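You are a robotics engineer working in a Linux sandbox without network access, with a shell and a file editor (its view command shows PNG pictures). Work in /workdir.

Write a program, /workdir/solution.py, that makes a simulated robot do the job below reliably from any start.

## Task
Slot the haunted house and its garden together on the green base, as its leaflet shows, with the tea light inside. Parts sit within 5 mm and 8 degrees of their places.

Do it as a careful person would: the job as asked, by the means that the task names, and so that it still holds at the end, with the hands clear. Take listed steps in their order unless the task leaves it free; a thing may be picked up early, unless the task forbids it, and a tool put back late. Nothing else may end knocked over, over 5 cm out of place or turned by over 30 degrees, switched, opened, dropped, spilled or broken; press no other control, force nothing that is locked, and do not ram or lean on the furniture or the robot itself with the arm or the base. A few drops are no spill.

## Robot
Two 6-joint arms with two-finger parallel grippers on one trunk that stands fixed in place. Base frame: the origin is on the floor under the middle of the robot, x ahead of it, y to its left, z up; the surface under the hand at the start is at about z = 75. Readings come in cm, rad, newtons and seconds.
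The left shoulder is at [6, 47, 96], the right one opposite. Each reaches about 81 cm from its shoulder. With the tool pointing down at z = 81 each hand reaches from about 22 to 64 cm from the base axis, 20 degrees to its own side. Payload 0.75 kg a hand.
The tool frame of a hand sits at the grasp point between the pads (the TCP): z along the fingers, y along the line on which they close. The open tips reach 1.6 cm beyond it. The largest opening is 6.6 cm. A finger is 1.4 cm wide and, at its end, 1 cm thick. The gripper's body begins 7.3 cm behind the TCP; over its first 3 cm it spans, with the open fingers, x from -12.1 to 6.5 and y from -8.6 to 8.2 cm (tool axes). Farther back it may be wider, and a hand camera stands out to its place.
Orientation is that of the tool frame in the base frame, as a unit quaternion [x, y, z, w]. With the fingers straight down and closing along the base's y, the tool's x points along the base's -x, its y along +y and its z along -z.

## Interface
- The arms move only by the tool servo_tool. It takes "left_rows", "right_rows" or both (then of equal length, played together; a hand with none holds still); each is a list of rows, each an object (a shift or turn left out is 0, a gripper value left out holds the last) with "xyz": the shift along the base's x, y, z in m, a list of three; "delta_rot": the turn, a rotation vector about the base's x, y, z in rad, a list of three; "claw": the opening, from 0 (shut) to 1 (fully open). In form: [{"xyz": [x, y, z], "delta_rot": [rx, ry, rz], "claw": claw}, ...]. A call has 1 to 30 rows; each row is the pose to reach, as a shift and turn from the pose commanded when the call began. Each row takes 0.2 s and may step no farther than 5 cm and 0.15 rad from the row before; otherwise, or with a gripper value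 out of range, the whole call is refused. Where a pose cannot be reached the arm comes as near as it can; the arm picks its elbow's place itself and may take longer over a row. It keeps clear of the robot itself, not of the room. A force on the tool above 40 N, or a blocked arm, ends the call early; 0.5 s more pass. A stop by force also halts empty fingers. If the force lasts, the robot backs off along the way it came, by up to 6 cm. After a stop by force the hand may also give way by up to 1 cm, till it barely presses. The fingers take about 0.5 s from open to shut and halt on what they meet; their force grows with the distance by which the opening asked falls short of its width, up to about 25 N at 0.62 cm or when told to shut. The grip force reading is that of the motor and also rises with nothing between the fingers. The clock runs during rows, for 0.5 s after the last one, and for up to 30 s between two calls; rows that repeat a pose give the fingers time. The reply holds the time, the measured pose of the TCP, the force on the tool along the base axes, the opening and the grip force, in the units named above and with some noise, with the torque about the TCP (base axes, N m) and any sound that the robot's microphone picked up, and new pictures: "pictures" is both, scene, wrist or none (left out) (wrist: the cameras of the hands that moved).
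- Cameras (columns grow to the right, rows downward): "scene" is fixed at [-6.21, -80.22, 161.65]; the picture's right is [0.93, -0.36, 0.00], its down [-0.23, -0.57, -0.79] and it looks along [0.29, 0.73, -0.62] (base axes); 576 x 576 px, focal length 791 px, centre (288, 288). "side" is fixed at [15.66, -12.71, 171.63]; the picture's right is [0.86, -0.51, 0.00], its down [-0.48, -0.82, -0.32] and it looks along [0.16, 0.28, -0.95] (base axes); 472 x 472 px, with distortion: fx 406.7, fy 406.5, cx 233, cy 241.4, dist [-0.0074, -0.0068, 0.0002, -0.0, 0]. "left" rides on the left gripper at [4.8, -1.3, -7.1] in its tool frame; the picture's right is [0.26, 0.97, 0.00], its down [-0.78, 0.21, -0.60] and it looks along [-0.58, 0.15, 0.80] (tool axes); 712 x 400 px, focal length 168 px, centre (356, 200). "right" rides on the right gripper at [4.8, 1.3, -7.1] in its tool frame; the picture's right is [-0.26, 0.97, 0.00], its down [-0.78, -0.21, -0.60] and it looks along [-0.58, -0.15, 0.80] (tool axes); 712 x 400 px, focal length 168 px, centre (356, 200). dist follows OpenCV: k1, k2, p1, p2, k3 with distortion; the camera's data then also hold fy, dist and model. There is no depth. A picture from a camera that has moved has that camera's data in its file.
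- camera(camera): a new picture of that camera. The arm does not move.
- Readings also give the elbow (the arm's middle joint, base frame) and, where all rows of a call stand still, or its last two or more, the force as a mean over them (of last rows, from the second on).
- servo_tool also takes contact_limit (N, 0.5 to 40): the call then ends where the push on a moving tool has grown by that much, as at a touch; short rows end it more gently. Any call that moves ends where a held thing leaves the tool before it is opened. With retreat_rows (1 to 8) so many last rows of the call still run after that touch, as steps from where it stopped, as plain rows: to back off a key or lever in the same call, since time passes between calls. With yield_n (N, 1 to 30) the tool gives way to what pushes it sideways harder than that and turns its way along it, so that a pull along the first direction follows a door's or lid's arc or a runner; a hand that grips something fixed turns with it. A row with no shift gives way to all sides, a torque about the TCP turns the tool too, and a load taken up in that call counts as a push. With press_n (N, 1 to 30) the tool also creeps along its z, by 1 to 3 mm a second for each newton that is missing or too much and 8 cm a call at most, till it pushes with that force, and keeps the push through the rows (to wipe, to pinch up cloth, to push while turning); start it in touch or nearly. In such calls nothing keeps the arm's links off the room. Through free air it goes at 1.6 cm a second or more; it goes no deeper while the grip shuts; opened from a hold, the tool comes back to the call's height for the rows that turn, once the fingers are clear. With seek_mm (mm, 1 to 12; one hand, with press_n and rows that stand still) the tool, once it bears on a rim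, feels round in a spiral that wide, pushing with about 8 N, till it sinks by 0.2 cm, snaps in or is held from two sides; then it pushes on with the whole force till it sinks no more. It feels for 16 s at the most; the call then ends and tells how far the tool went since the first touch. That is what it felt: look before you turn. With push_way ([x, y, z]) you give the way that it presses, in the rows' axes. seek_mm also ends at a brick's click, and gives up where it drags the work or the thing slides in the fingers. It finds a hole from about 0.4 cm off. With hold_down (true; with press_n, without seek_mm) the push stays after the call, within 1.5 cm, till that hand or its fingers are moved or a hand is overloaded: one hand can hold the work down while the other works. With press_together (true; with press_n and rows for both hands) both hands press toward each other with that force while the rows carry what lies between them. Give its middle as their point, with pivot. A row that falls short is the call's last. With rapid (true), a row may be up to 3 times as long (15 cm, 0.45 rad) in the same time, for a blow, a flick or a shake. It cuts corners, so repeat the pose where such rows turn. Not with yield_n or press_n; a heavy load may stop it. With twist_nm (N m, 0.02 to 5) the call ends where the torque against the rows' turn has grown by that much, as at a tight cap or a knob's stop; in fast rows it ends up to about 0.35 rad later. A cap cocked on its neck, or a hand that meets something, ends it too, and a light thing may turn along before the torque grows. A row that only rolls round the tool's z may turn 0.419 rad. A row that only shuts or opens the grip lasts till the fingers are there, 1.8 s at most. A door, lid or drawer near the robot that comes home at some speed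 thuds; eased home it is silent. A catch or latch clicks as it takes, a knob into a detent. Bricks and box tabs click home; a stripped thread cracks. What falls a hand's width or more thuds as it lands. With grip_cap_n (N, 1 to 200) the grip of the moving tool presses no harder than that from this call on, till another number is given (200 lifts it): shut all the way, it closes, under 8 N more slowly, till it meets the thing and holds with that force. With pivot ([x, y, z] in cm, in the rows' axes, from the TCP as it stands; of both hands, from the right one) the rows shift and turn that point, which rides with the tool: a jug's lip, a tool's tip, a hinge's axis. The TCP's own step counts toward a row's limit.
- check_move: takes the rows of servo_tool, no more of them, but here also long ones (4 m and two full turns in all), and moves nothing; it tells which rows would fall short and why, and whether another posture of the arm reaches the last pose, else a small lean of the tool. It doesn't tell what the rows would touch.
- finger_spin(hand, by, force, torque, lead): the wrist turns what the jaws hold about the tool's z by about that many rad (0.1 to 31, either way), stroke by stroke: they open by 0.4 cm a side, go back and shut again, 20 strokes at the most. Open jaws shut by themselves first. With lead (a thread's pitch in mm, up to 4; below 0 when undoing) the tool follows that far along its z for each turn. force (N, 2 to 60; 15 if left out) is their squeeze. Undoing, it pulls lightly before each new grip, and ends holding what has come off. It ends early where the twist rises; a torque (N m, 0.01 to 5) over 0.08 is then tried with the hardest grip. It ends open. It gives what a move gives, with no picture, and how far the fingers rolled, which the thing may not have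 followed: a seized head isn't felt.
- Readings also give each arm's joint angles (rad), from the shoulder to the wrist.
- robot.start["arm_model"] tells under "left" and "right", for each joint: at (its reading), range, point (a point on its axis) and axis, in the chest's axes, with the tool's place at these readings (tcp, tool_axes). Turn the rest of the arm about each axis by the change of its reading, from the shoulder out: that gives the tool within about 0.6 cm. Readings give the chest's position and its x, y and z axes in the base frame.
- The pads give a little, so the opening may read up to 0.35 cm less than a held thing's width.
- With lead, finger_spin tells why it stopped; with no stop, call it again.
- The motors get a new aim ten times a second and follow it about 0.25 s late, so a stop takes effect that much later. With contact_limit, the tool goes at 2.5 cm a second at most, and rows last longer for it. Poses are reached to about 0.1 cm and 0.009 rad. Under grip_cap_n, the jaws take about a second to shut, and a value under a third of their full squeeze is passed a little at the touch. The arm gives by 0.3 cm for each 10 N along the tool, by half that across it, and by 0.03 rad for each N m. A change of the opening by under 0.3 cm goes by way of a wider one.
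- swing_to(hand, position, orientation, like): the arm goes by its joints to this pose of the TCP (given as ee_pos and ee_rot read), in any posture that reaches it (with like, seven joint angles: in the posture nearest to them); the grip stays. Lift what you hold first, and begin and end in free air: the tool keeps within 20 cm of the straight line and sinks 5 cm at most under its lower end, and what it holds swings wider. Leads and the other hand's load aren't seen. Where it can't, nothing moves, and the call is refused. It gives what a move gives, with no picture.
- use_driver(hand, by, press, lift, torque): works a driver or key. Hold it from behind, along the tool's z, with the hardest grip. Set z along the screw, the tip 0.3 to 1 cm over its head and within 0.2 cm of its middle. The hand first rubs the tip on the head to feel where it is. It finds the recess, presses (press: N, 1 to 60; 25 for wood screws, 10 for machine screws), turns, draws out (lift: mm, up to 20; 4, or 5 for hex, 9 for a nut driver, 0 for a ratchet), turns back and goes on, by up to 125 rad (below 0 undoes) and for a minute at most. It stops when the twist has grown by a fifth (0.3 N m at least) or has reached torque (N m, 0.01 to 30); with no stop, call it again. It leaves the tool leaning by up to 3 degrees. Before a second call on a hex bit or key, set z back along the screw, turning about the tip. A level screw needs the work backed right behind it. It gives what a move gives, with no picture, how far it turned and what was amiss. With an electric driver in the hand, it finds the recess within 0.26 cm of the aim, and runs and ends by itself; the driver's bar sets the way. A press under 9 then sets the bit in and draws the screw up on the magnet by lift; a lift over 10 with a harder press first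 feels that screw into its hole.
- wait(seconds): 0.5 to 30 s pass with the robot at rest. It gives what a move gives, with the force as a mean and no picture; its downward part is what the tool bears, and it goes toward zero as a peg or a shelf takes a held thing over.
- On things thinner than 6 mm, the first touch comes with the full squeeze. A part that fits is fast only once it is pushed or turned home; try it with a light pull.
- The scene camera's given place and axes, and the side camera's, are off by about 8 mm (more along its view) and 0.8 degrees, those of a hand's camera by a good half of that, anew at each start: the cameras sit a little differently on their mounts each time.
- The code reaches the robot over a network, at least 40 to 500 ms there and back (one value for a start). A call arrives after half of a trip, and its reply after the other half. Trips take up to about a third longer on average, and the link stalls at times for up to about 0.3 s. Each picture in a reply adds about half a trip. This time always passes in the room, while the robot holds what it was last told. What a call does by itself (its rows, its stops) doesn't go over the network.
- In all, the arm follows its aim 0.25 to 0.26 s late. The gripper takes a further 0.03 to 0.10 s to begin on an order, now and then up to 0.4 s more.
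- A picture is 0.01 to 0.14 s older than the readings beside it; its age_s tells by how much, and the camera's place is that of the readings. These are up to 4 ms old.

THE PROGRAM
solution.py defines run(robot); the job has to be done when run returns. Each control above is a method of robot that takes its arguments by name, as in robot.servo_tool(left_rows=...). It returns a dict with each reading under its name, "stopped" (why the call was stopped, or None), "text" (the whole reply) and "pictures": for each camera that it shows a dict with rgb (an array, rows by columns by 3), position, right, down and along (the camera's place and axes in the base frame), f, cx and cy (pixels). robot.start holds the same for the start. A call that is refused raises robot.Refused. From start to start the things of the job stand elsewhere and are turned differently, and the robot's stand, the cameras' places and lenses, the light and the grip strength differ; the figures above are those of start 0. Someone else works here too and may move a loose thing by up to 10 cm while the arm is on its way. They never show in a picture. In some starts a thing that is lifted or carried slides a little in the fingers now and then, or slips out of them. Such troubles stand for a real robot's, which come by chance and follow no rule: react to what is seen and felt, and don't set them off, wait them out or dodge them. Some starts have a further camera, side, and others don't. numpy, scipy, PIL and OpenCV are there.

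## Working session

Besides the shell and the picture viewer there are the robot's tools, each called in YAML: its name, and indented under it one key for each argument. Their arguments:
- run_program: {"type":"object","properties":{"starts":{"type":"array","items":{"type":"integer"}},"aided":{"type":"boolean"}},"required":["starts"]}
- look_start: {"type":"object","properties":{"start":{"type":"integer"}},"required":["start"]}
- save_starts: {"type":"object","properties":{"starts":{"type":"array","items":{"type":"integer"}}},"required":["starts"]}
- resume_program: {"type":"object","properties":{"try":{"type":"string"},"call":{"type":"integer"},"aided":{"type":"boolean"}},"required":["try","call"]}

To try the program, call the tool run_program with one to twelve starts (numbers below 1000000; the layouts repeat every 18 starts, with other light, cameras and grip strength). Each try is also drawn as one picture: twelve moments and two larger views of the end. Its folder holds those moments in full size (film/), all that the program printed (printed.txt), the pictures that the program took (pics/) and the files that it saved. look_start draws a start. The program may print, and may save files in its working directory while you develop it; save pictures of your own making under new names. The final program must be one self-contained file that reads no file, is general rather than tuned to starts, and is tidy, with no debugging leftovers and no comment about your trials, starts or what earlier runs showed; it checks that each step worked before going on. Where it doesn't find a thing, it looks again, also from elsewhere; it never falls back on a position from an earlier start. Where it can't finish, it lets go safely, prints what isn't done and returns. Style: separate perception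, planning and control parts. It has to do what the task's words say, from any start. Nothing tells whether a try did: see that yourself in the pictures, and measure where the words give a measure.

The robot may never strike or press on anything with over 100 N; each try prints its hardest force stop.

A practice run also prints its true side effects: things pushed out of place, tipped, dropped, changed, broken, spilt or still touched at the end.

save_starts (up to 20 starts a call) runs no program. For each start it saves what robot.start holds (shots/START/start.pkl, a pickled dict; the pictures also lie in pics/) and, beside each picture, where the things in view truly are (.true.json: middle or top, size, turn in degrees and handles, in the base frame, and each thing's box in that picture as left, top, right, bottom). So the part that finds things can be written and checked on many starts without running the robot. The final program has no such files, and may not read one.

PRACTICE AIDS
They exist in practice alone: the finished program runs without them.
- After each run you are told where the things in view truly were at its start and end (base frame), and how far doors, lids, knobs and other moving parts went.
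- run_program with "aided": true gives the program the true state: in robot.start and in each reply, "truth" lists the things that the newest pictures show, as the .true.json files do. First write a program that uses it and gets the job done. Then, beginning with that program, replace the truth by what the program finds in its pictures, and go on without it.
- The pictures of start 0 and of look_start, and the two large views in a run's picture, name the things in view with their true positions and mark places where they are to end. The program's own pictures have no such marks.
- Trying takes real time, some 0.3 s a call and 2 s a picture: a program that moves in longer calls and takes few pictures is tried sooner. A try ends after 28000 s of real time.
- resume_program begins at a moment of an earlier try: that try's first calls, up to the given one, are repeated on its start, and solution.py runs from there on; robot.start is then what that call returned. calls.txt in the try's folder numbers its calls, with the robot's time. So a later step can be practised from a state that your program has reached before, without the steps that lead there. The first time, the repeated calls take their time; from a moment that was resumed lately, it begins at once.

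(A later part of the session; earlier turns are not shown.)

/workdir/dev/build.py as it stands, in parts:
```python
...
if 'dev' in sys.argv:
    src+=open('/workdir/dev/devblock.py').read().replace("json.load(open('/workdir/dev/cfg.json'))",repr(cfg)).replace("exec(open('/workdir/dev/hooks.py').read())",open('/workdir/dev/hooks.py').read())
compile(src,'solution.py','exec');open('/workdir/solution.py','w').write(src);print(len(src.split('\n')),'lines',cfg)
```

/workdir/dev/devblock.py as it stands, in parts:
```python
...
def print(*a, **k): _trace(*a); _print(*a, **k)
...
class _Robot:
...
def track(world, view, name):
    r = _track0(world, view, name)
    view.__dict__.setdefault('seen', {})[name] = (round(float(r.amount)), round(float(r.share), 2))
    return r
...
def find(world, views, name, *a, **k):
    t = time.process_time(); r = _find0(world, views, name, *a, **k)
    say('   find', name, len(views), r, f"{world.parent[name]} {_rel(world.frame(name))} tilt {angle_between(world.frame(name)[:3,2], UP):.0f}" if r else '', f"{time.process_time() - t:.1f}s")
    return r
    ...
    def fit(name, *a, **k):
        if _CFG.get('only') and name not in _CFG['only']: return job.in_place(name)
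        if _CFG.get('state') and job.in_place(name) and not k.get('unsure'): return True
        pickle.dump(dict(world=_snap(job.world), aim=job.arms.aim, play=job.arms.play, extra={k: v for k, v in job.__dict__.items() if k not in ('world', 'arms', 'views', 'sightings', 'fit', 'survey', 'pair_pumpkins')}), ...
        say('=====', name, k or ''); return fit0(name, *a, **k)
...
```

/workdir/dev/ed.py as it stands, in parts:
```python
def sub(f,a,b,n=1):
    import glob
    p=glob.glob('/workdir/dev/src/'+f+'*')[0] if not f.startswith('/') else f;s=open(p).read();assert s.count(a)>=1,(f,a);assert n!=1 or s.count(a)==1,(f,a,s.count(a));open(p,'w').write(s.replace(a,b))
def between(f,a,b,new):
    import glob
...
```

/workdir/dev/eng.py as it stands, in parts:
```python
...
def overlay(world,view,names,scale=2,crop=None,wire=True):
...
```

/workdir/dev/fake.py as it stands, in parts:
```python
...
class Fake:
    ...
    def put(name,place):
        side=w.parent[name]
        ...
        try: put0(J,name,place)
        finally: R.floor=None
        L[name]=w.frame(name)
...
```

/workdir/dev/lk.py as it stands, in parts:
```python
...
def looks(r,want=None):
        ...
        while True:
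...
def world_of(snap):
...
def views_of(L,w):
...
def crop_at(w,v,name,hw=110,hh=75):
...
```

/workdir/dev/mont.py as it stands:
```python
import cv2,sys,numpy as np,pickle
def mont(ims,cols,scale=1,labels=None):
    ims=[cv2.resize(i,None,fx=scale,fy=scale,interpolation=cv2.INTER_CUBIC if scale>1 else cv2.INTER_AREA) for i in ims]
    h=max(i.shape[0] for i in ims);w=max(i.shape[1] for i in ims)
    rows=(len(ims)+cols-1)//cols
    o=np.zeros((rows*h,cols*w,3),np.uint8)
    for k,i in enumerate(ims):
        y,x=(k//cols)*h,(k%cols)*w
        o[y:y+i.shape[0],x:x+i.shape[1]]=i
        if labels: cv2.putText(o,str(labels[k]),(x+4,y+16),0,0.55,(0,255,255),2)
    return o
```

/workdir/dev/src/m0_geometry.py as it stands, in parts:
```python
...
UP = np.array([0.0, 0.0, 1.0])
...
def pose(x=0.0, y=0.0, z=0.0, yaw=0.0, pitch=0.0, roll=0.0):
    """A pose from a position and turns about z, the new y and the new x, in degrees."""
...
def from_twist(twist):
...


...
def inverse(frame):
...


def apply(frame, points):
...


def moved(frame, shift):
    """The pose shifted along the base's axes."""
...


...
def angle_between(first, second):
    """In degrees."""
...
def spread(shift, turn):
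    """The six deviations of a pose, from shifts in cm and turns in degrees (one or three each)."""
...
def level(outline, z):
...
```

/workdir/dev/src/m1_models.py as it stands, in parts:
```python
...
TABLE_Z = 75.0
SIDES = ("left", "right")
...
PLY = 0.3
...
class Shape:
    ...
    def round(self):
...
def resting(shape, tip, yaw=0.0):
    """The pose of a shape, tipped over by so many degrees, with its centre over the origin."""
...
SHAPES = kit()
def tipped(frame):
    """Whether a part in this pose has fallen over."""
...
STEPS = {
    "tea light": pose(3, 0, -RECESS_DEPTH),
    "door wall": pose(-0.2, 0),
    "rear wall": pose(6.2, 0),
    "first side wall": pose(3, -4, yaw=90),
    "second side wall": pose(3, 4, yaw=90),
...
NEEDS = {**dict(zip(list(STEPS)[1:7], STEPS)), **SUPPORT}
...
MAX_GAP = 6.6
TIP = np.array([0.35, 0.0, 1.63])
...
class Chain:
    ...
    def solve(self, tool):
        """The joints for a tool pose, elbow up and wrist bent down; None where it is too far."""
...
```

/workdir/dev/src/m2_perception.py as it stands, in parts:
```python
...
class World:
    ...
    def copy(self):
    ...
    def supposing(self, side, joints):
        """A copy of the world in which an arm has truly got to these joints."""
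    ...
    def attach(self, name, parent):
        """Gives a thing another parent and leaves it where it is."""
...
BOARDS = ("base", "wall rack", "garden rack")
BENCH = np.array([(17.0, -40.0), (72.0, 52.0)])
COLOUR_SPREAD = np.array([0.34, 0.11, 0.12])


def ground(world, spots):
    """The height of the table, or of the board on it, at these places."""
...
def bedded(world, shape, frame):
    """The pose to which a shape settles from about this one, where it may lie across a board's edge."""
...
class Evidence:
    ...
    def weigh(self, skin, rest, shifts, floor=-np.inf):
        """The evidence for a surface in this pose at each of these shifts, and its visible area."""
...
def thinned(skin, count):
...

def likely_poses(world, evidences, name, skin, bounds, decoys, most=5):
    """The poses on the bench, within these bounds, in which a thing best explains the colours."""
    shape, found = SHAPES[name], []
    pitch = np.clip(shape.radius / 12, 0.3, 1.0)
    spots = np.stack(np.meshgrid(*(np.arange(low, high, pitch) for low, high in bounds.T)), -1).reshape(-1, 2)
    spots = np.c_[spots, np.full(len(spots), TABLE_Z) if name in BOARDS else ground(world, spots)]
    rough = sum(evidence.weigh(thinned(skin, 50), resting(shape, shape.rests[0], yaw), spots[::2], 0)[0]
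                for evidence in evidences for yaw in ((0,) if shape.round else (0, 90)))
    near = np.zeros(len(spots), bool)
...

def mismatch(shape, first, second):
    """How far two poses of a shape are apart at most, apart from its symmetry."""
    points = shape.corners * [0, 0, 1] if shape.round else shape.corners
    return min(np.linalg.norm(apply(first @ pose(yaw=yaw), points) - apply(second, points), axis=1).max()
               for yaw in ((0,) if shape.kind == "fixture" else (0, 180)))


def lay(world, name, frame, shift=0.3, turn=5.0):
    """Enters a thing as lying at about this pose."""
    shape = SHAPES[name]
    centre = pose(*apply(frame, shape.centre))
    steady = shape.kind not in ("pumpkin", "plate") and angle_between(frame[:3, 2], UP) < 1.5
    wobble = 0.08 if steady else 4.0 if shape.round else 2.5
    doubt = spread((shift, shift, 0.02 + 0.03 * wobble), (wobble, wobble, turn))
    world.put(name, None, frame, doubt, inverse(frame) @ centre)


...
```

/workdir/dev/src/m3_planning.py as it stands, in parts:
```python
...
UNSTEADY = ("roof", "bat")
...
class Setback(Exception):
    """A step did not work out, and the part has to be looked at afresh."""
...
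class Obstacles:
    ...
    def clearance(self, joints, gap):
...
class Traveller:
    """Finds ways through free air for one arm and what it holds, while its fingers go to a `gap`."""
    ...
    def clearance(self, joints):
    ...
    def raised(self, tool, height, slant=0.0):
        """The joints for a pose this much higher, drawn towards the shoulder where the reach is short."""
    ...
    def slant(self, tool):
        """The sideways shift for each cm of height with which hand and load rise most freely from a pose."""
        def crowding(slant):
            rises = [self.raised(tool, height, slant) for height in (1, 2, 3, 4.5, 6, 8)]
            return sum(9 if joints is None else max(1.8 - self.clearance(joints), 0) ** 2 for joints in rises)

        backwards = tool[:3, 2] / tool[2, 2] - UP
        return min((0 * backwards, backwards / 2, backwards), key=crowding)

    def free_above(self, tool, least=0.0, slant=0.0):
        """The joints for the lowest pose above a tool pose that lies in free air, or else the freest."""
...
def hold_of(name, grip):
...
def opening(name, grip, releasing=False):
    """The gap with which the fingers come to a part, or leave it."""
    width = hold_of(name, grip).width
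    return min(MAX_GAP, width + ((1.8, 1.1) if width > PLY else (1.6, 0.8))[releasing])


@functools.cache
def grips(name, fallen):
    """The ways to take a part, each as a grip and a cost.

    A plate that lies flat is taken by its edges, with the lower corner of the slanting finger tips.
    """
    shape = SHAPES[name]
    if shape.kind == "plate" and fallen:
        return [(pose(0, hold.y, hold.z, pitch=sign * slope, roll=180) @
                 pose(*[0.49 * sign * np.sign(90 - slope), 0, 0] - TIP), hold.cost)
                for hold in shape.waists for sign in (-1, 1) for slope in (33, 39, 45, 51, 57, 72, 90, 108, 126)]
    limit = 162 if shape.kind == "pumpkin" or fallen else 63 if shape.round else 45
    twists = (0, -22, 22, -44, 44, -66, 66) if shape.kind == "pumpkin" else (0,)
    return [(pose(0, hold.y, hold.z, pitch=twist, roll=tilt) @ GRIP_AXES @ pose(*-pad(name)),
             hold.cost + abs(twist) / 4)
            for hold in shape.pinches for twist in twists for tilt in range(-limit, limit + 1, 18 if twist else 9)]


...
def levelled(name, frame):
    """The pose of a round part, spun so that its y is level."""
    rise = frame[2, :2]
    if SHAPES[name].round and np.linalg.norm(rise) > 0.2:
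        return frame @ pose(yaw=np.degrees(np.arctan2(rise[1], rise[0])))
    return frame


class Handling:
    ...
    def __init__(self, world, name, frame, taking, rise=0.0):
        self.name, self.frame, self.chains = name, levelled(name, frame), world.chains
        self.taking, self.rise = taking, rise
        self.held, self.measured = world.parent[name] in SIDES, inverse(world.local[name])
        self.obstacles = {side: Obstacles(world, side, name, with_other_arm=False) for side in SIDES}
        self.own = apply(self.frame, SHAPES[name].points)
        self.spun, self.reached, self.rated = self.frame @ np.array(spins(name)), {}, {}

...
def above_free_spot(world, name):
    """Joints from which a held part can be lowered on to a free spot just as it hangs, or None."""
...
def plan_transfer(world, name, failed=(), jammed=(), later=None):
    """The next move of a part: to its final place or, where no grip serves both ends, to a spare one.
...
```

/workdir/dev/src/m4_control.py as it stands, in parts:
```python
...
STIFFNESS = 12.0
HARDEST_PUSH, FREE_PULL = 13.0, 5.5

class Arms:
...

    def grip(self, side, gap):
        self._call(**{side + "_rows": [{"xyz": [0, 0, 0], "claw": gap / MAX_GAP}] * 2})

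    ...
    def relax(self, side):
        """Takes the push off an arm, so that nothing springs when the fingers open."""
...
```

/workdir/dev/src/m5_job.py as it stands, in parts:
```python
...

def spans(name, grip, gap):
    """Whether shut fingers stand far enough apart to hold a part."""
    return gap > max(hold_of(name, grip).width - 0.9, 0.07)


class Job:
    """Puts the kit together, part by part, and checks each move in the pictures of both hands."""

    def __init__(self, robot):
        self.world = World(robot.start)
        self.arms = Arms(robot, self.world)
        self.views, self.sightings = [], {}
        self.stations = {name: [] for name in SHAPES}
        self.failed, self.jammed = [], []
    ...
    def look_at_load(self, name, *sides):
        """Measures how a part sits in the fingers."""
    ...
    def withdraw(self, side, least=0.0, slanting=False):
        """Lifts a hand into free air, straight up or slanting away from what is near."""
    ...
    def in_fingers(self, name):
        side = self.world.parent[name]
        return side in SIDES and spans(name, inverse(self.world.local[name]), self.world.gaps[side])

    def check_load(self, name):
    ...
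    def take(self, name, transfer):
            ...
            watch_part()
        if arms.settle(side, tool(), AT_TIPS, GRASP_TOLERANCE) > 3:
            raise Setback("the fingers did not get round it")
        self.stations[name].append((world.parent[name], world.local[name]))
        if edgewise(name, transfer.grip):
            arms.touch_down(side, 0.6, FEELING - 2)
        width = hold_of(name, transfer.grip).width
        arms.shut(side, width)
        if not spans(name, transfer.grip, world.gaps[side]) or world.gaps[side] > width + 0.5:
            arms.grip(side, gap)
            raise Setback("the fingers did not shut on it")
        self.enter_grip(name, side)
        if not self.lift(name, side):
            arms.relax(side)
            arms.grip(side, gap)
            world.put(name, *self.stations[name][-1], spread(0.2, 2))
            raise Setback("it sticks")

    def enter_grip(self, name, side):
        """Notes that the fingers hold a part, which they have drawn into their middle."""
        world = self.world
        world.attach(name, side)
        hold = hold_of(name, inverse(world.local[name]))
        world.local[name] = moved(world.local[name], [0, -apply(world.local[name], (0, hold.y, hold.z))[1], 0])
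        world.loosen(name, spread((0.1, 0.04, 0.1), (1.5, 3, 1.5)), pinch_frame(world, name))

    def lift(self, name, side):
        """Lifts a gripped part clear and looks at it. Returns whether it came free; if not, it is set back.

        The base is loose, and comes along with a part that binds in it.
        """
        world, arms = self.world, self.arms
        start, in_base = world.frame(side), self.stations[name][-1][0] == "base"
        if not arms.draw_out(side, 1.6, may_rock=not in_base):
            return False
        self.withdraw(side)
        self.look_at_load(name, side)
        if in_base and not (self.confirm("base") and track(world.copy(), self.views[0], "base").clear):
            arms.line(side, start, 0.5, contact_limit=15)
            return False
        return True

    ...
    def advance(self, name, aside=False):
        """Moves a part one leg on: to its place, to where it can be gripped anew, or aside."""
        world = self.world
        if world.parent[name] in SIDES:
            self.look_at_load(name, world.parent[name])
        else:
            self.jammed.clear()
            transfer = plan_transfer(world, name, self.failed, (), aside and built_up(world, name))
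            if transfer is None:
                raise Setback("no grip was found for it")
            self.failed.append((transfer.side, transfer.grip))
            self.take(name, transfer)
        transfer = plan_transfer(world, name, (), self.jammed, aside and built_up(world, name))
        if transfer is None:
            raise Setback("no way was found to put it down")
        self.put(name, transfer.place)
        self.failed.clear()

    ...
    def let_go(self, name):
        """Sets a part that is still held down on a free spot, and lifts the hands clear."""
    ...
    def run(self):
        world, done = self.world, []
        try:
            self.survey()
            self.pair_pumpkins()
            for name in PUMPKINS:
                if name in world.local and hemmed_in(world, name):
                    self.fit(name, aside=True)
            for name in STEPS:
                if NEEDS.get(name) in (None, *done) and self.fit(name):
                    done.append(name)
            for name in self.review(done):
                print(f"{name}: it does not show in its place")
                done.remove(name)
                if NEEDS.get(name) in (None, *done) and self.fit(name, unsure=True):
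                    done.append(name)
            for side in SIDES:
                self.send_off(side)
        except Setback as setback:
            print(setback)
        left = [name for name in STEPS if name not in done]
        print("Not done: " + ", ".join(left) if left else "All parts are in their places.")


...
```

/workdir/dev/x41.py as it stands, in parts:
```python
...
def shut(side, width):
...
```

```bash
cd /workdir; sed -n '20,178p' dev/src/m1*.py; grep -n -A6 "^def tipped\|^def edgewise\|^def resting" dev/src/m*.py; cat dev/v2.py | head -40; cat dev/ed.py
```

```text
BOARD = 1.5
TAB_DEPTH = 1.0
MOUTH = 0.57
PLATE_AXES = np.array([[0, 0, 1, 0], [1, 0, 0, 0], [0, 1, 0, 0], [0, 0, 0, 1]], float)


@dataclass
class Hold:
    """A place on a part for the finger tips, what they span there and how much it is shunned."""

    y: float
    z: float
    width: float = PLY
    cost: float = 0.0


@dataclass
class Shape:
    """What a thing looks like and how it may be held.

    A plate stands in its own y-z plane with its shoulders at z = 0. `pinches` are the holds for
    fingers that close along x, and `waists` those on the edges of a plate that has fallen flat.
    `foot` is the half width and the lowest z of what goes into a slot. `rests` are the ways in which
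    it may lie on a level surface, as the turn about its y in degrees.
    """

    solids: list
    kind: str = "fixture"
    pinches: tuple = ()
    waists: tuple = ()
    foot: tuple = (0.0, 0.0)
    rests: tuple = (0,)

    @property
    def round(self):
        return self.kind in ("light", "pumpkin")

    def __post_init__(self):
        self.corners = np.concatenate([solid.corners for solid in self.solids])
        self.centre = (self.corners.min(0) + self.corners.max(0)) / 2
        points = np.concatenate([solid.edge_point for solid in self.solids] +
                                [solid.surface(0.5)[0] for solid in self.solids] + [self.corners])
        self.points = points[np.unique(np.round(points / 0.3), axis=0, return_index=True)[1]]
        self.radius = np.linalg.norm(self.corners - self.centre, axis=1).max()

    def skin(self):
        """Samples of the surface as rows of point, normal, material and area; rare colours count more."""
        pitch, rows = self.radius / (5 if self.round else 11), []
        for solid in self.solids:
            points, faces = solid.surface(pitch, 0.02)
            rows.append(np.c_[points, solid.normal[faces], solid.material[faces],
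                              np.full(len(faces), pitch ** 2)])
        rows = np.concatenate(rows)
        for material in np.unique(rows[:, 6]):
            rows[rows[:, 6] == material, 7] /= max(np.mean(rows[:, 6] == material), 0.03) ** 0.35
        return rows[rows[:, 6] != OPEN]


def resting(shape, tip, yaw=0.0):
    """The pose of a shape, tipped over by so many degrees, with its centre over the origin."""
    turn = pose(yaw=yaw, pitch=tip)
    x, y, _ = apply(turn, shape.centre)
    return moved(turn, [-x, -y, -apply(turn, shape.corners)[:, 2].min()])


def mirrored(*pieces):
    """The whole outline from the pieces of its right half, which run from bottom to top."""
    half = np.concatenate([np.asarray(piece, float).reshape(-1, 2) for piece in pieces])
    return np.r_[half, (half * [-1, 1])[::-1][half[::-1, 0] > 1e-6]]


def tab(half_width, middle=0.0):
    """The outline of a chamfered tab; of one in the middle, only the right half."""
    right = np.array([(half_width - 0.15, -TAB_DEPTH), (half_width, -0.75), (half_width, 0)])
    return np.r_[right[::-1] * [-1, 1], right] + [middle, 0] if middle else right


def window(middle, half_width, bottom, top):
    return np.r_[[(middle - half_width, bottom), (middle + half_width, bottom)],
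                 arc(middle, top - half_width, half_width, 0, 180, 7)]


def plywood(outline, paint, decals=(), frame=np.eye(4)):
    """A plate cut from plywood, painted alike on both faces and burnt at the edges."""
    both = [(level(loop, PLY / 2), colour) for loop, colour in decals]
    both += [(level(loop, -PLY / 2)[::-1], colour) for loop, colour in decals]
    return loft([level(outline, z) for z in (-PLY / 2, PLY / 2)], BURNT, paint, both,
                frame @ PLATE_AXES, convex=False)


def plate(outline, paint, decals, pinches, waists=()):
    """A flat part, with the (y, z, cost) of its pinches and the (z, width) of its waists."""
    lowest = outline[:, 1].min()
    foot = np.abs(outline[outline[:, 1] < lowest + 0.5, 0]).max(), lowest
    return Shape([plywood(outline, paint, decals)], "plate",
                 tuple(Hold(y, z, PLY, cost) for y, z, cost in pinches),
                 tuple(Hold(0, z, width) for z, width in waists), foot, (90, 0))


def plates():
    """The flat parts of the kit. A pinch high over a narrow tab is shunned, as it can lever the tab fast."""
    gable = [(5.2, 0), (5.2, 6.2), (4.42, 6.83), (4.19, 6.3), (4.19, 3.1), (3.81, 3.1), (3.81, 6.3),
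             (3.58, 6.85), (3.58, 7.51), (0, 10.4)]
    gable_pinches = ((0, 8.2, 0), (1.6, 7.2, 1), (-1.6, 7.2, 1))
    pickets = [[(y + 0.35, 2.1), (y + 0.35, 2.55), (y, 3.0), (y - 0.35, 2.55), (y - 0.35, 2.1)]
               for y in (3.85, 2.75, 1.65, 0.55)]
    both = (-1, 1)
    return {
        "rear wall": plate(
            mirrored(tab(2.2), gable), PURPLE,
            [(window(1.72 * s, 0.82, 2.58, 5.4), YELLOW) for s in both],
            gable_pinches),
        "door wall": plate(
            mirrored(tab(0.8, 2.4), gable), PURPLE,
            [(window(2.52 * s, 0.62, 2.16, 4.62), YELLOW) for s in both] +
            [(window(0, 1.12, 0.04, 4.05), ORANGE), (arc(0, 7.0, 1.12), YELLOW)],
            gable_pinches),
        "side wall": plate(
            mirrored([(2.78, 0), (3.01, 0.55), (3.01, 3.1), (3.39, 3.1), (3.39, 0.55), (3.62, 0),
                      (4.4, 0), (4.4, 6.6)]), PURPLE,
            [(window(1.1 * s, 0.68, 2.17, 5.05), YELLOW) for s in both], ((0, 4.7, 0),)),
        "fence": plate(
            mirrored(tab(2.8), [(4.2, 0)], *pickets), WHITE,
            [(rectangle(1.1 * k - 0.2, 1.1 * k + 0.2, 0.75, 1.6), OPEN) for k in range(-3, 4)],
            ((0, 1.2, 0), (2.2, 1.7, 1), (-2.2, 1.7, 1))),
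        "moon": plate(
            mirrored(tab(1.0), [(1.5, 0), (0.38, 0.8)], arc(0, 8.8, 2.31, -80.5, 90, 14)), MOON,
            [(mirrored([(1.48, 0), (0.38, 0.8)]), BLACK), (rectangle(-0.38, 0.38, 0.8, 6.5), BLACK)],
            ((0, 2.7, 0), (0, 3.6, 0.5), (0, 8.6, 12)), ((8.8, 4.6), (5.2, 0.76), (3.2, 0.76))),
        "forked tree": plate(
            mirrored(tab(1.2), [(1.7, 0), (0.85, 0.8), (0.8, 4.42), (2.0, 6.3), (3.05, 7.25),
                                (2.8, 7.6), (2.1, 7.0), (2.03, 8.25), (2.8, 9.25), (2.55, 9.5),
                                (1.97, 8.95), (1.87, 9.8), (1.32, 9.8), (1.6, 6.85), (0.45, 5.15),
                                (0.19, 4.8), (0.19, 2.2)]), BARK, [],
            ((0, 3.4, 0), (1.75, 6.3, 5), (-1.75, 6.3, 5)), ((3.5, 1.6), (2.2, 1.65))),
        "tall tree": plate(
            mirrored([(0.19, 2.2), (0.19, 0.55), (0.42, 0), (1.7, 0), (0.84, 0.85), (0.7, 5.58),
                      (2.45, 6.7), (2.9, 8.8), (2.38, 8.92), (2.03, 7.05), (0.52, 6.08),
                      (0.1, 10.8)]), BARK, [],
            ((0, 7.4, 0), (0, 9.0, 1), (2.2, 6.8, 1.5), (-2.2, 6.8, 1.5)), ((4.6, 1.45), (3.3, 1.55))),
        "ghost": plate(
            mirrored(tab(1.4), [(2.0, 0), (1.6, 2.22), (2.2, 3.2)], arc(0, 4.2, 1.41, -23, 90, 7)),
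            WHITE, [(arc(0, 3.5, 0.3, count=8), BLACK)] +
            [(arc(0.5 * s, 4.45, 0.24, count=8), BLACK) for s in both], ((0, 3.6, 0),), ((4.3, 2.8), (2.1, 3.3))),
        "gate": plate(
            mirrored(tab(1.64), [(2.2, 0)], arc(0, 2.4, 2.21, 0, 90, 7)), ORANGE,
            [(rectangle(0.7 * k - 0.12, 0.7 * k + 0.12, 0.6, top), BLACK)
             for k, top in zip(range(-2, 3), (3.15, 3.65, 3.8, 3.65, 3.15))],
            ((0, 2.9, 0), (0, 3.3, 0.7)), ((2.0, 4.4),)),
        "gravestone": plate(
            mirrored(tab(0.8), [(1.4, 0)], arc(0, 2.4, 1.41, 0, 90, 6)), GREY,
            [(rectangle(-0.15, 0.15, 1.15, 3.0), BLACK), (rectangle(-0.7, 0.7, 2.15, 2.45), BLACK)],
            ((0, 2.0, 0),), ((2.0, 2.8),)),
        "bat": plate(
            mirrored([(0.19, 0.78), (0.19, 0.35), (0.38, 0), (0.62, 0), (0.68, 1.3), (1.3, 1.68),
                      (1.9, 1.45), (2.25, 2.0), (2.9, 2.02), (2.45, 3.27), (1.5, 3.0), (0.6, 2.48),
                      (0.5, 3.2), (0.2, 2.8)]), BLACK, [],
            ((0, 2.05, 0), (1.4, 1.7, 1), (-1.4, 1.7, 1)), ((0.75, 1.3),)),
dev/src/m1_models.py:79:def resting(shape, tip, yaw=0.0):
dev/src/m1_models.py-80-    """The pose of a shape, tipped over by so many degrees, with its centre over the origin."""
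dev/src/m1_models.py-81-    turn = pose(yaw=yaw, pitch=tip)
dev/src/m1_models.py-82-    x, y, _ = apply(turn, shape.centre)
dev/src/m1_models.py-83-    return moved(turn, [-x, -y, -apply(turn, shape.corners)[:, 2].min()])
dev/src/m1_models.py-84-
dev/src/m1_models.py-85-
--
dev/src/m1_models.py:268:def tipped(frame):
dev/src/m1_models.py-269-    """Whether a part in this pose has fallen over."""
dev/src/m1_models.py-270-    return angle_between(frame[:3, 2], UP) > 45
dev/src/m1_models.py-271-
dev/src/m1_models.py-272-
dev/src/m1_models.py:273:def edgewise(name, grip):
dev/src/m1_models.py-274-    """Whether a grip, the tool's pose in a part's frame, is one on the edges of a plate."""
dev/src/m1_models.py-275-    return SHAPES[name].kind == "plate" and abs(grip[1, 1]) > 0.7
dev/src/m1_models.py-276-
dev/src/m1_models.py-277-
dev/src/m1_models.py-278-# The rack in which each plate comes, and its place there.
dev/src/m1_models.py-279-RACKED = {
import sys;sys.path.insert(0,'dev')
from lk import *
import time
name='first pumpkin'
Ls={L['n']:L for L in looks('043.103',[529,533,535,542,547,549,553,556,726,728,756,758,523,525])}
for pair in ((523,525),(529,),(533,535),(542,),(547,549),(726,728),(756,758)):
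    w=world_of(Ls[pair[-1]]['after']);vs=sum((views_of(Ls[n],world_of(Ls[n]['after'])) for n in pair),[])
    t=time.time();r=find(w,vs,name,w.centre(name),[(w.parent[name],w.local[name])]);print(pair,r,w.centre(name).round(2),round(angle_between(w.frame(name)[:3,2],UP)),[round(track(w,v,name).share,2) for v in vs],round(time.time()-t,1))
def sub(f,a,b,n=1):
    import glob
    p=glob.glob('/workdir/dev/src/'+f+'*')[0] if not f.startswith('/') else f;s=open(p).read();assert s.count(a)>=1,(f,a);assert n!=1 or s.count(a)==1,(f,a,s.count(a));open(p,'w').write(s.replace(a,b))
def between(f,a,b,new):
    import glob
    p=glob.glob('/workdir/dev/src/'+f+'*')[0];s=open(p).read();assert s.count(a)==1,(a,s.count(a));i=s.index(a);j=s.index(b,i+1) if b else len(s);open(p,'w').write(s[:i]+new+s[j:])
```

```bash
cd /workdir; cat dev/x41.py; sed -n '60,105p' dev/devblock.py | cut -c1-240; grep -n -A14 "^def pose\|^def angle_between\|^def moved" dev/src/m0*.py | head -60
```

```text
name = "tall tree"
job.fit('forked tree'); job.advance(name)
cocks = [-9, -7]
s0 = arms.shut
def shut(side, width):
    if cocks:
        c = cocks.pop(0); say('XX cock', c)
        arms.line(side, world.frame(side) @ pose(*TIP) @ from_twist([0, 0, 0, np.radians(c), 0, 0]) @ pose(*-TIP), 0.5)
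    s0(side, width)
arms.shut = shut
say('XX fit', job.fit(name))
        say('   look', msg, bad or '')
        return r
    return g
Job.look = _logged(Job.look, False); Job.look_at_load = _logged(Job.look_at_load, True)
_find0 = find
def find(world, views, name, *a, **k):
    t = time.process_time(); r = _find0(world, views, name, *a, **k)
    say('   find', name, len(views), r, f"{world.parent[name]} {_rel(world.frame(name))} tilt {angle_between(world.frame(name)[:3,2], UP):.0f}" if r else '', f"{time.process_time() - t:.1f}s")
    return r
def _wrap(cls, name, show=lambda *a, **k: '', after=None):
    f = getattr(cls, name, None)
    if f is None: return
    def g(self, *a, **k):
        if show: say(name, show(self, *a, **k))
        r = f(self, *a, **k)
        if after: say(' ', name, '->', after(self, r, *a, **k))
        return r
    setattr(cls, name, g)
exec(open('/workdir/dev/hooks.py').read())
def run(robot):
    R = _Robot(robot)
    if _CFG.get('state'):
        R.start = dict(robot.start); R.start['pictures'] = {a: dict(f=168, cx=356, cy=200, rgb=np.zeros((400, 712, 3))) for a in SIDES}
        R.start.setdefault('arm_model', pickle.load(open('/workdir/dev/model.pkl', 'rb')))
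    job = Job(R); steps = list(STEPS); t0 = time.process_time()
    fit0 = job.fit
    def fit(name, *a, **k):
        if _CFG.get('only') and name not in _CFG['only']: return job.in_place(name)
        if _CFG.get('state') and job.in_place(name) and not k.get('unsure'): return True
        pickle.dump(dict(world=_snap(job.world), aim=job.arms.aim, play=job.arms.play, extra={k: v for k, v in job.__dict__.items() if k not in ('world', 'arms', 'views', 'sightings', 'fit', 'survey', 'pair_pumpkins')}), open(f"state_{_S['n
        say('=====', name, k or ''); return fit0(name, *a, **k)
    job.fit = fit
    if _CFG.get('state'):
        st = pickle.load(open(_CFG['state'], 'rb')); job.world.__dict__.update(st['world']); job.world.read(robot.start)
        job.arms.aim, job.arms.play = st['aim'], st['play']; job.__dict__.update(st['extra']); job.survey = job.pair_pumpkins = lambda: None; globals()['hemmed_in'] = lambda *a: False
        _S['n'] = int(_CFG['state'].split('_')[-1][:-4])
    try: exec(open(_CFG['exp']).read(), globals() | dict(job=job, world=job.world, arms=job.arms, G=globals())) if _CFG.get('exp') else job.run()
    except Exception: print('\n'.join(l[:160] for l in traceback.format_exc().split('\n') if '^^' not in l))
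    finally:
        pickle.dump(_S['log'], open('log.pkl', 'wb')); say('cpu', time.process_time() - t0)
        pickle.dump(_snap(job.world), open('end.pkl', 'wb'))
30:def pose(x=0.0, y=0.0, z=0.0, yaw=0.0, pitch=0.0, roll=0.0):
31-    """A pose from a position and turns about z, the new y and the new x, in degrees."""
32-    result = np.eye(4)
33-    result[:3, 3] = x, y, z
34-    if yaw or pitch or roll:
35-        result[:3, :3] = Rotation.from_euler("ZYX", [yaw, pitch, roll], degrees=True).as_matrix()
36-    return result
37-
38-
39-def from_twist(twist):
40-    result = np.eye(4)
41-    result[:3, :3] = cv2.Rodrigues(np.array(twist[3:], float))[0]
42-    result[:3, 3] = twist[:3]
43-    return result
44-
--
61:def moved(frame, shift):
62-    """The pose shifted along the base's axes."""
63-    result = frame.copy()
64-    result[:3, 3] += shift
65-    return result
66-
67-
68-def skew(vectors):
69-    """The matrices of the cross product with these vectors."""
70-    return (vectors @ CROSS).reshape(*np.shape(vectors), 3)
71-
72-
73-def adjoint(frame):
74-    """Carries a twist from the frame's own axes and origin to those of its parent."""
75-    turn = frame[:3, :3]
--
83:def angle_between(first, second):
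84-    """In degrees."""
85-    return float(np.degrees(np.arccos(np.clip(unit(first) @ unit(second), -1, 1))))
86-
87-
88-def spread(shift, turn):
89-    """The six deviations of a pose, from shifts in cm and turns in degrees (one or three each)."""
90-    return np.r_[np.broadcast_to(shift, 3), np.radians(np.broadcast_to(turn, 3))]
91-
92-
93-class Solid:
94-    """A rigid piece made of flat faces, each (corners, material, layer).
95-
96-    Corners run counterclockwise as seen from outside. A higher layer is painted over a lower one.
97-    """
```

```bash
cd /workdir; cp -r dev/src dev/bak/src16; cat > dev/e1.py <<'E'
import sys;sys.path.insert(0,'dev')
from ed import *
sub('m4','''    def grip(self, side, gap):''','''    def squeezes(self, side):
        """Whether a hand's fingers press shut. A stop by force may have halted them on their way."""
        return self.reply[side + "_gripper_force"] > FIRM_GRIP

    def grip(self, side, gap):''')
sub('m4','HARDEST_PUSH, FREE_PULL = 13.0, 5.5','HARDEST_PUSH, FREE_PULL, FIRM_GRIP = 13.0, 5.5, 10.0')
sub('m5','''        return side in SIDES and spans(name, inverse(self.world.local[name]), self.world.gaps[side])''',
'''        return (side in SIDES and self.arms.squeezes(side) and
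                spans(name, inverse(self.world.local[name]), self.world.gaps[side]))''')
sub('m3','''    """The gap with which the fingers come to a part, or leave it."""
    width = hold_of(name, grip).width
    return min(MAX_GAP, width + ((1.8, 1.1) if width > PLY else (1.6, 0.8))[releasing])''',
'''    """The gap with which the fingers come to a part, or leave it. One that a brush would shift gets more room."""
    width = hold_of(name, grip).width
    return min(MAX_GAP, width + ((1.8, 1.1) if width > PLY else (1.6, 0.8))[releasing and name not in UNSTEADY])''')
sub('/workdir/dev/devblock.py',"'pair_pumpkins')}","'pair_pumpkins', 'jammed')}")
sub('m5','''                done.remove(name)
                if NEEDS.get(name) in (None, *done) and self.fit(name, unsure=True):
                    done.append(name)
''','''                done.remove(name)
            for name in STEPS:
                if name not in done and NEEDS.get(name) in (None, *done) and self.fit(name, unsure=True):
                    done.append(name)
''')
between('m2','def likely_poses(','def mismatch(','''def grounded(world, shape, frame, turn):
    """The pose after a turn about the centre, by a rotation vector, with the shape just touching the ground."""
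    centre = apply(frame, shape.centre)
    frame = from_twist([*centre, *turn]) @ moved(frame, -centre)
    corners = apply(frame, shape.corners)
    return moved(frame, (ground(world, corners) - corners[:, 2]).max() * UP)


def distinct(shape, found, most, apart):
    """The best of these (evidence, pose) that differ from each other by a share of the shape's radius."""
    kept = []
    for total, frame in sorted(found, key=lambda entry: -entry[0]):
        if len(kept) < most and all(mismatch(shape, frame, known) > apart * shape.radius for _, known in kept):
            kept.append((total, frame))
    return kept


def likely_poses(world, evidences, name, skin, bounds, decoys):
    """The poses on the bench, within these bounds, in which a thing best explains the colours."""
    def best_near(frame):
        total = sum(evidence.weigh(skin, frame, NEARBY)[0] for evidence in evidences)
        return total.max(), moved(frame, NEARBY[total.argmax()])

    shape, found, leaning = SHAPES[name], [], []
    pitch = np.clip(shape.radius / 12, 0.3, 1.0)
    spots = np.stack(np.meshgrid(*(np.arange(low, high, pitch) for low, high in bounds.T)), -1).reshape(-1, 2)
    spots = np.c_[spots, np.full(len(spots), TABLE_Z) if name in BOARDS else ground(world, spots)]
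    rough = sum(evidence.weigh(thinned(skin, 50), resting(shape, shape.rests[0], yaw), spots[::2], 0)[0]
                for evidence in evidences for yaw in ((0,) if shape.round else (0, 90)))
    near = np.zeros(len(spots), bool)
    for decoy in decoys:
        rough[np.linalg.norm((spots[::2] - decoy)[:, :2], axis=1) < 3] = -1
    for _ in range(4):
        distance = np.linalg.norm(spots - spots[::2][rough.argmax()], axis=1)
        near |= distance < 0.25 * shape.radius + 1.5 * pitch
        rough[distance[::2] < 0.5 * shape.radius + 1] = -1
    skin = thinned(skin, 220)
    for tip in shape.rests:
        for yaw in np.arange(0, 360 if tip or not shape.round else 1, 20 if shape.round else 8):
            rest = resting(shape, tip, yaw)
            total = sum(evidence.weigh(skin, rest, spots[near])[0] for evidence in evidences)
            found += [(total[k], moved(rest, spots[near][k])) for k in np.argsort(-total)[:8]]
    if shape.kind in ("plate", "roof"):
        for _, frame in sorted(found, key=lambda entry: -entry[0])[:120:3]:
            if np.ptp(ground(world, apply(frame, shape.corners))):
                total, frame = best_near(bedded(world, shape, frame))
                found.append((total, bedded(world, shape, frame)))
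    if shape.waists:
        leaning = [best_near(grounded(world, shape, frame, turn))
                   for _, frame in distinct(shape, found, 4, 0.4) for turn in LEANS]
        for draws in np.random.default_rng(0).standard_normal((3, 10, 3)) * np.radians([[[12]], [[7]], [[4]]]):
            leaning += [best_near(grounded(world, shape, frame, turn))
                        for _, frame in distinct(shape, leaning, 3, 0.25) for turn in draws]
    return [frame for total, frame in distinct(shape, found, 5, 0.4) + distinct(shape, leaning, 2, 0.25) if total > 0]


''')
sub('m2','''COLOUR_SPREAD = np.array([0.34, 0.11, 0.12])
''','''COLOUR_SPREAD = np.array([0.34, 0.11, 0.12])
NEARBY = np.array(list(itertools.product(np.arange(-1.5, 1.6, 0.5), np.arange(-1.5, 1.6, 0.5), [0])))
LEANS = [np.radians(slope) * pose(yaw=yaw)[:3, 0] for slope in (25, 50, 75) for yaw in range(0, 360, 36)]
''')
sub('m2','''    wobble = 0.08 if steady else 4.0 if shape.round else 2.5
''','''    wobble = 0.08 if steady else 4.0 if shape.round or propped(name, frame) else 2.5
''')
sub('m1','''def edgewise(name, grip):''','''def propped(name, frame):
    """Whether a plate in this pose has fallen over but does not lie flat."""
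    return SHAPES[name].kind == "plate" and tipped(frame) and abs(frame[2, 0]) < 0.96


def edgewise(name, grip):''')
E
python3 dev/e1.py; cat dev/eng.py | head -20
cat > dev/v5.py <<'E'
import sys;sys.path.insert(0,'dev')
from lk import *
import time
name='tall tree'
pairs=((371,373),(376,),(380,),(383,385),(387,389),(391,393),(395,397),(403,405),(435,438),(440,442),(444,446),(415,417))
Ls={L['n']:L for L in looks('048.121',sum(pairs,()))}
ims=[];lab=[]
for pair in pairs:
    w=world_of(Ls[pair[-1]]['after']);vs=sum((views_of(Ls[n],world_of(Ls[n]['after'])) for n in pair),[])
    t=time.time();r=find(w,vs,name,np.array([27,11,77.]) if pair[0]<400 else None,[])
    if r:
        F=w.frame(name);print(pair,r,w.centre(name).round(2),'rise',F[2,:3].round(2),'zdir',F[:2,2].round(2),[round(track(w.copy(),v,name).share,2) for v in vs],round(time.time()-t,1))
        v=vs[-1];ims.append(overlay(w,v,[name],3,crop_at(w,v,name,80,70)));lab.append(str(pair))
    else: print(pair,r,round(time.time()-t,1))
cv2.imwrite('dev/a.png',mont(ims,4,1,lab))
E
python3 dev/v5.py
```

```text
"""import helper: builds the modules into one namespace"""
import glob,os,sys,pickle,time,json
_d=os.path.dirname(os.path.abspath(__file__))
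for _f in sorted(glob.glob(_d+'/src/m*.py')): exec(compile(open(_f).read(),_f,'exec'))
sys.path.insert(0,_d)
from mont import mont
np.set_printoptions(precision=2,suppress=True,linewidth=200)
def overlay(world,view,names,scale=2,crop=None,wire=True):
    im=cv2.resize(np.ascontiguousarray(np.clip(view.rgb[...,::-1],0,255)).astype(np.uint8),None,fx=scale,fy=scale,interpolation=cv2.INTER_CUBIC)
    for n in names:
        if n not in world.local and n not in SIDES: continue
        e=visible_edges(world,view,n)
        if not len(e.pixel): continue
        pl,ft=edge_candidates(view,e,3);m=(ft*np.exp(-.5*(pl/.55)**2)).sum(1);m=m/(m+CLUTTER)
        for p,k in zip(e.pixel,m):
            c=(0,255,0) if k>.6 else (0,255,255) if k>.3 else (0,0,255)
            x,y=((p+.5)*scale-.5);cv2.circle(im,(int(round(x*4)),int(round(y*4))),4 if scale>2 else 2,c,-1,shift=2)
    if crop: im=im[crop[1]*scale:crop[3]*scale,crop[0]*scale:crop[2]*scale]
    return np.ascontiguousarray(im)
def synth(world,view):
(371, 373) True [29.1  11.68 77.94] rise [-0.81  0.58  0.11] zdir [0.93 0.36] [np.float64(0.77), np.float64(0.81)] 7.9
(376,) True [28.92 11.64 78.35] rise [-0.81  0.58  0.06] zdir [0.93 0.36] [np.float64(0.75)] 4.1
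(380,) True [28.95 11.68 78.05] rise [-0.8   0.6   0.09] zdir [0.93 0.36] [np.float64(0.65)] 4.0
(383, 385) True [28.96 11.72 78.  ] rise [-0.79  0.61  0.12] zdir [0.93 0.35] [np.float64(0.8), np.float64(0.75)] 6.4
(387, 389) True [29.19 11.76 77.74] rise [-0.8   0.59  0.12] zdir [0.93 0.36] [np.float64(0.72), np.float64(0.72)] 6.9
(391, 393) True [29.22 11.77 78.2 ] rise [-0.78  0.61  0.13] zdir [0.93 0.35] [np.float64(0.77), 0.0] 6.5
(395, 397) True [29.03 11.56 77.84] rise [-0.79  0.6   0.12] zdir [0.93 0.35] [np.float64(0.75), np.float64(0.71)] 6.6
(403, 405) True [29.34 11.64 78.28] rise [-0.78  0.61  0.14] zdir [0.93 0.35] [np.float64(0.73), np.float64(0.82)] 8.4
(435, 438) True [27.77 11.9  76.54] rise [-1.    0.02  0.05] zdir [0.93 0.37] [np.float64(0.59), 0.0] 7.2
(440, 442) True [29.01 11.52 77.82] rise [-0.79  0.6   0.12] zdir [0.93 0.35] [np.float64(0.77), np.float64(0.78)] 5.6
(444, 446) False 5.4
(415, 417) False 8.5
```

```bash
cd /workdir; cat > dev/e2.py <<'E'
import sys;sys.path.insert(0,'dev')
from ed import *
between('m1','def propped(name, frame):','def edgewise(','''def fallen(name, frame):
    """Whether a part in this pose is a plate that has fallen over."""
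    return SHAPES[name].kind == "plate" and tipped(frame)


def propped(name, frame):
    """Whether a part in this pose is a fallen plate that does not lie flat."""
    return fallen(name, frame) and abs(frame[2, 0]) < 0.96


''')
sub('m3','''def grips(name, fallen):''','''def grips(name, lying):''')
sub('m3','''    if shape.kind == "plate" and fallen:''','''    if shape.kind == "plate" and lying:''')
sub('m3','''shape.kind == "pumpkin" or fallen else''','''shape.kind == "pumpkin" or lying else''')
sub('m3','''    """The pose of a round part, spun so that its y is level."""
    rise = frame[2, :2]
    if SHAPES[name].round and np.linalg.norm(rise) > 0.2:''','''    """The pose of a round part, spun so that its y is level. A propped plate is gripped as if it were, too."""
    rise = frame[2, :2]
    if SHAPES[name].round and np.linalg.norm(rise) > 0.2 or propped(name, frame):''')
sub('m3','self.own = apply(self.frame, SHAPES[name].points)','self.own = apply(frame, SHAPES[name].points)')
sub('m3','''        return min((0 * backwards, backwards / 2, backwards), key=crowding)''','''        slants = [0 * backwards, backwards / 2, backwards]
        if self.load and fallen(self.load, tool @ self.grip):
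            slants += [0.6 * pose(yaw=yaw)[:3, 0] for yaw in range(0, 360, 45)]
        return min(slants, key=crowding)''')
between('m5','''        if not spans(name, transfer.grip, world.gaps[side]) or''','''        hold = hold_of(name, inverse(world.local[name]))''','''        self.enter_grip(name, side)
        gripped = self.in_fingers(name) and world.gaps[side] < width + 0.5
        if not (gripped and self.lift(name, side)):
            arms.relax(side)
            arms.grip(side, gap)
            world.put(name, *self.stations[name][-1], spread(0.2, 2))
            raise Setback("it sticks" if gripped else "the fingers did not shut on it")

    def enter_grip(self, name, side):
        """Notes that the fingers hold a part. They draw it into their middle, and may turn a propped one on edge."""
        world = self.world
        on_edge = propped(name, world.frame(name)) and world.gaps[side] < 2 * PLY
        world.attach(name, side)
        if on_edge:
            across, along, _ = world.local[name][1, :3]
            world.local[name] = world.local[name] @ pose(yaw=np.degrees(np.arctan(along / across)))
''')
sub('m5','''        self.withdraw(side)
        self.look_at_load(name, side)
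        if in_base''','''        self.withdraw(side, slanting=fallen(name, world.frame(name)))
        self.look_at_load(name, side)
        if in_base''')
sub('m5','''        if transfer is None:
            raise Setback("no way was found to put it down")''','''        if transfer is None:
            if fallen(name, world.frame(name)):
                self.let_go(name)
            raise Setback("no way was found to put it down")''')
between('m5','def spans(name, grip, gap):','class Job:','')
sub('m5','''        side = self.world.parent[name]
        return (side in SIDES and self.arms.squeezes(side) and
                spans(name, inverse(self.world.local[name]), self.world.gaps[side]))''','''        """Whether the fingers press on a part, and stand far enough apart to hold it."""
        world, side = self.world, self.world.parent[name]
        return (side in SIDES and self.arms.squeezes(side) and
                world.gaps[side] > max(hold_of(name, inverse(world.local[name])).width - 0.9, 0.07))''')
E
python3 dev/e2.py; grep -n "fallen" dev/src/*.py | cut -c1-150; grep -n "spans" dev/src/*.py dev/hooks.py dev/devblock.py dev/fake.py
cat > dev/v6.py <<'E'
import sys;sys.path.insert(0,'dev')
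from lk import *
import time
name='tall tree'
pair=(371,373)
Ls={L['n']:L for L in looks('048.121',pair)}
w=world_of(Ls[pair[-1]]['after']);vs=sum((views_of(Ls[n],world_of(Ls[n]['after'])) for n in pair),[])
r=find(w,vs,name,np.array([27,11,77.]),[])
t=time.time();T=plan_transfer(w,name);print(time.time()-t)
if T:
    tool=T.source@T.grip
    print(T.cost,T.side,T.place.parent,T.place.final,T.place.local[:3,3],'lean',angle_between(tool[:3,2],-UP),'tip',apply(inverse(w.frame(name))@tool,TIP),'y',tool[:3,1])
    side=T.side;w2=w.supposing(side,w.chains[side].solve(tool));w2.gaps[side]=1.3;w2.attach(name,side)
    for edge in (0,1):
        w3=w2.copy()
        if edge:
            a,b,_=w3.local[name][1,:3];w3.local[name]=w3.local[name]@pose(yaw=np.degrees(np.arctan(b/a)));print(w3.local[name][1,:3]);w3.gaps[side]=0.25
        w3=w3.supposing(side,w.chains[side].solve(moved(tool,1.5*UP)))
        tr=Traveller(w3,side,with_other_arm=False);s=tr.slant(w3.frame(side));j=tr.free_above(w3.frame(side),0,s);print('slant',s,[round(tr.clearance(tr.raised(w3.frame(side),h,s)),2) for h in (0,2,4,6,8,10)],[round(tr.clearance(tr.raised(w3.frame(side),h,0)),2) for h in (0,2,4,6,8,10)])
        w3=w3.supposing(side,j)
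        t=time.time();T2=plan_transfer(w3,name);print(edge,T2 and (T2.cost,T2.place.parent,T2.place.final,T2.place.local[:3,3]),time.time()-t, above_free_spot(w3,name))
E
python3 dev/v6.py
```

```text
dev/src/m1_models.py:41:    fingers that close along x, and `waists` those on the edges of a plate that has fallen flat.
dev/src/m1_models.py:269:    """Whether a part in this pose has fallen over."""
dev/src/m1_models.py:273:def fallen(name, frame):
dev/src/m1_models.py:274:    """Whether a part in this pose is a plate that has fallen over."""
dev/src/m1_models.py:279:    """Whether a part in this pose is a fallen plate that does not lie flat."""
dev/src/m1_models.py:280:    return fallen(name, frame) and abs(frame[2, 0]) < 0.96
dev/src/m3_planning.py:161:        if self.load and fallen(self.load, tool @ self.grip):
dev/src/m5_job.py:299:        self.withdraw(side, slanting=fallen(name, world.frame(name)))
dev/src/m5_job.py:471:            if fallen(name, world.frame(name)):
1.2807836532592773
28.35873876995035 left wall rack False [ 6.11 -6.74  0.45] lean 6.461002034608894 tip [0.  0.  4.6] y [ 0.36 -0.93  0.  ]
slant [-0.42 -0.42  0.  ] [np.float64(0.21), np.float64(0.32), np.float64(2.27), np.float64(3.32), np.float64(3.15), np.float64(4.15)] [np.float64(0.21), np.float64(0.08), np.float64(1.23), np.float64(2.09), np.float64(3.04), np.float64(3.19)]
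0 None 0.08458065986633301 [ 0.29  0.25  2.08 -0.1   0.72 -2.41]
[-1.  0.  0.]
slant [-0.  -0.6  0. ] [np.float64(0.27), np.float64(0.96), np.float64(2.53), np.float64(3.42), np.float64(4.59), np.float64(6.34)] [np.float64(0.27), np.float64(0.15), np.float64(0.63), np.float64(0.55), np.float64(2.09), np.float64(3.3)]
1 None 0.11445021629333496 [ 0.29  0.23  2.07 -0.1   0.75 -2.41]
```

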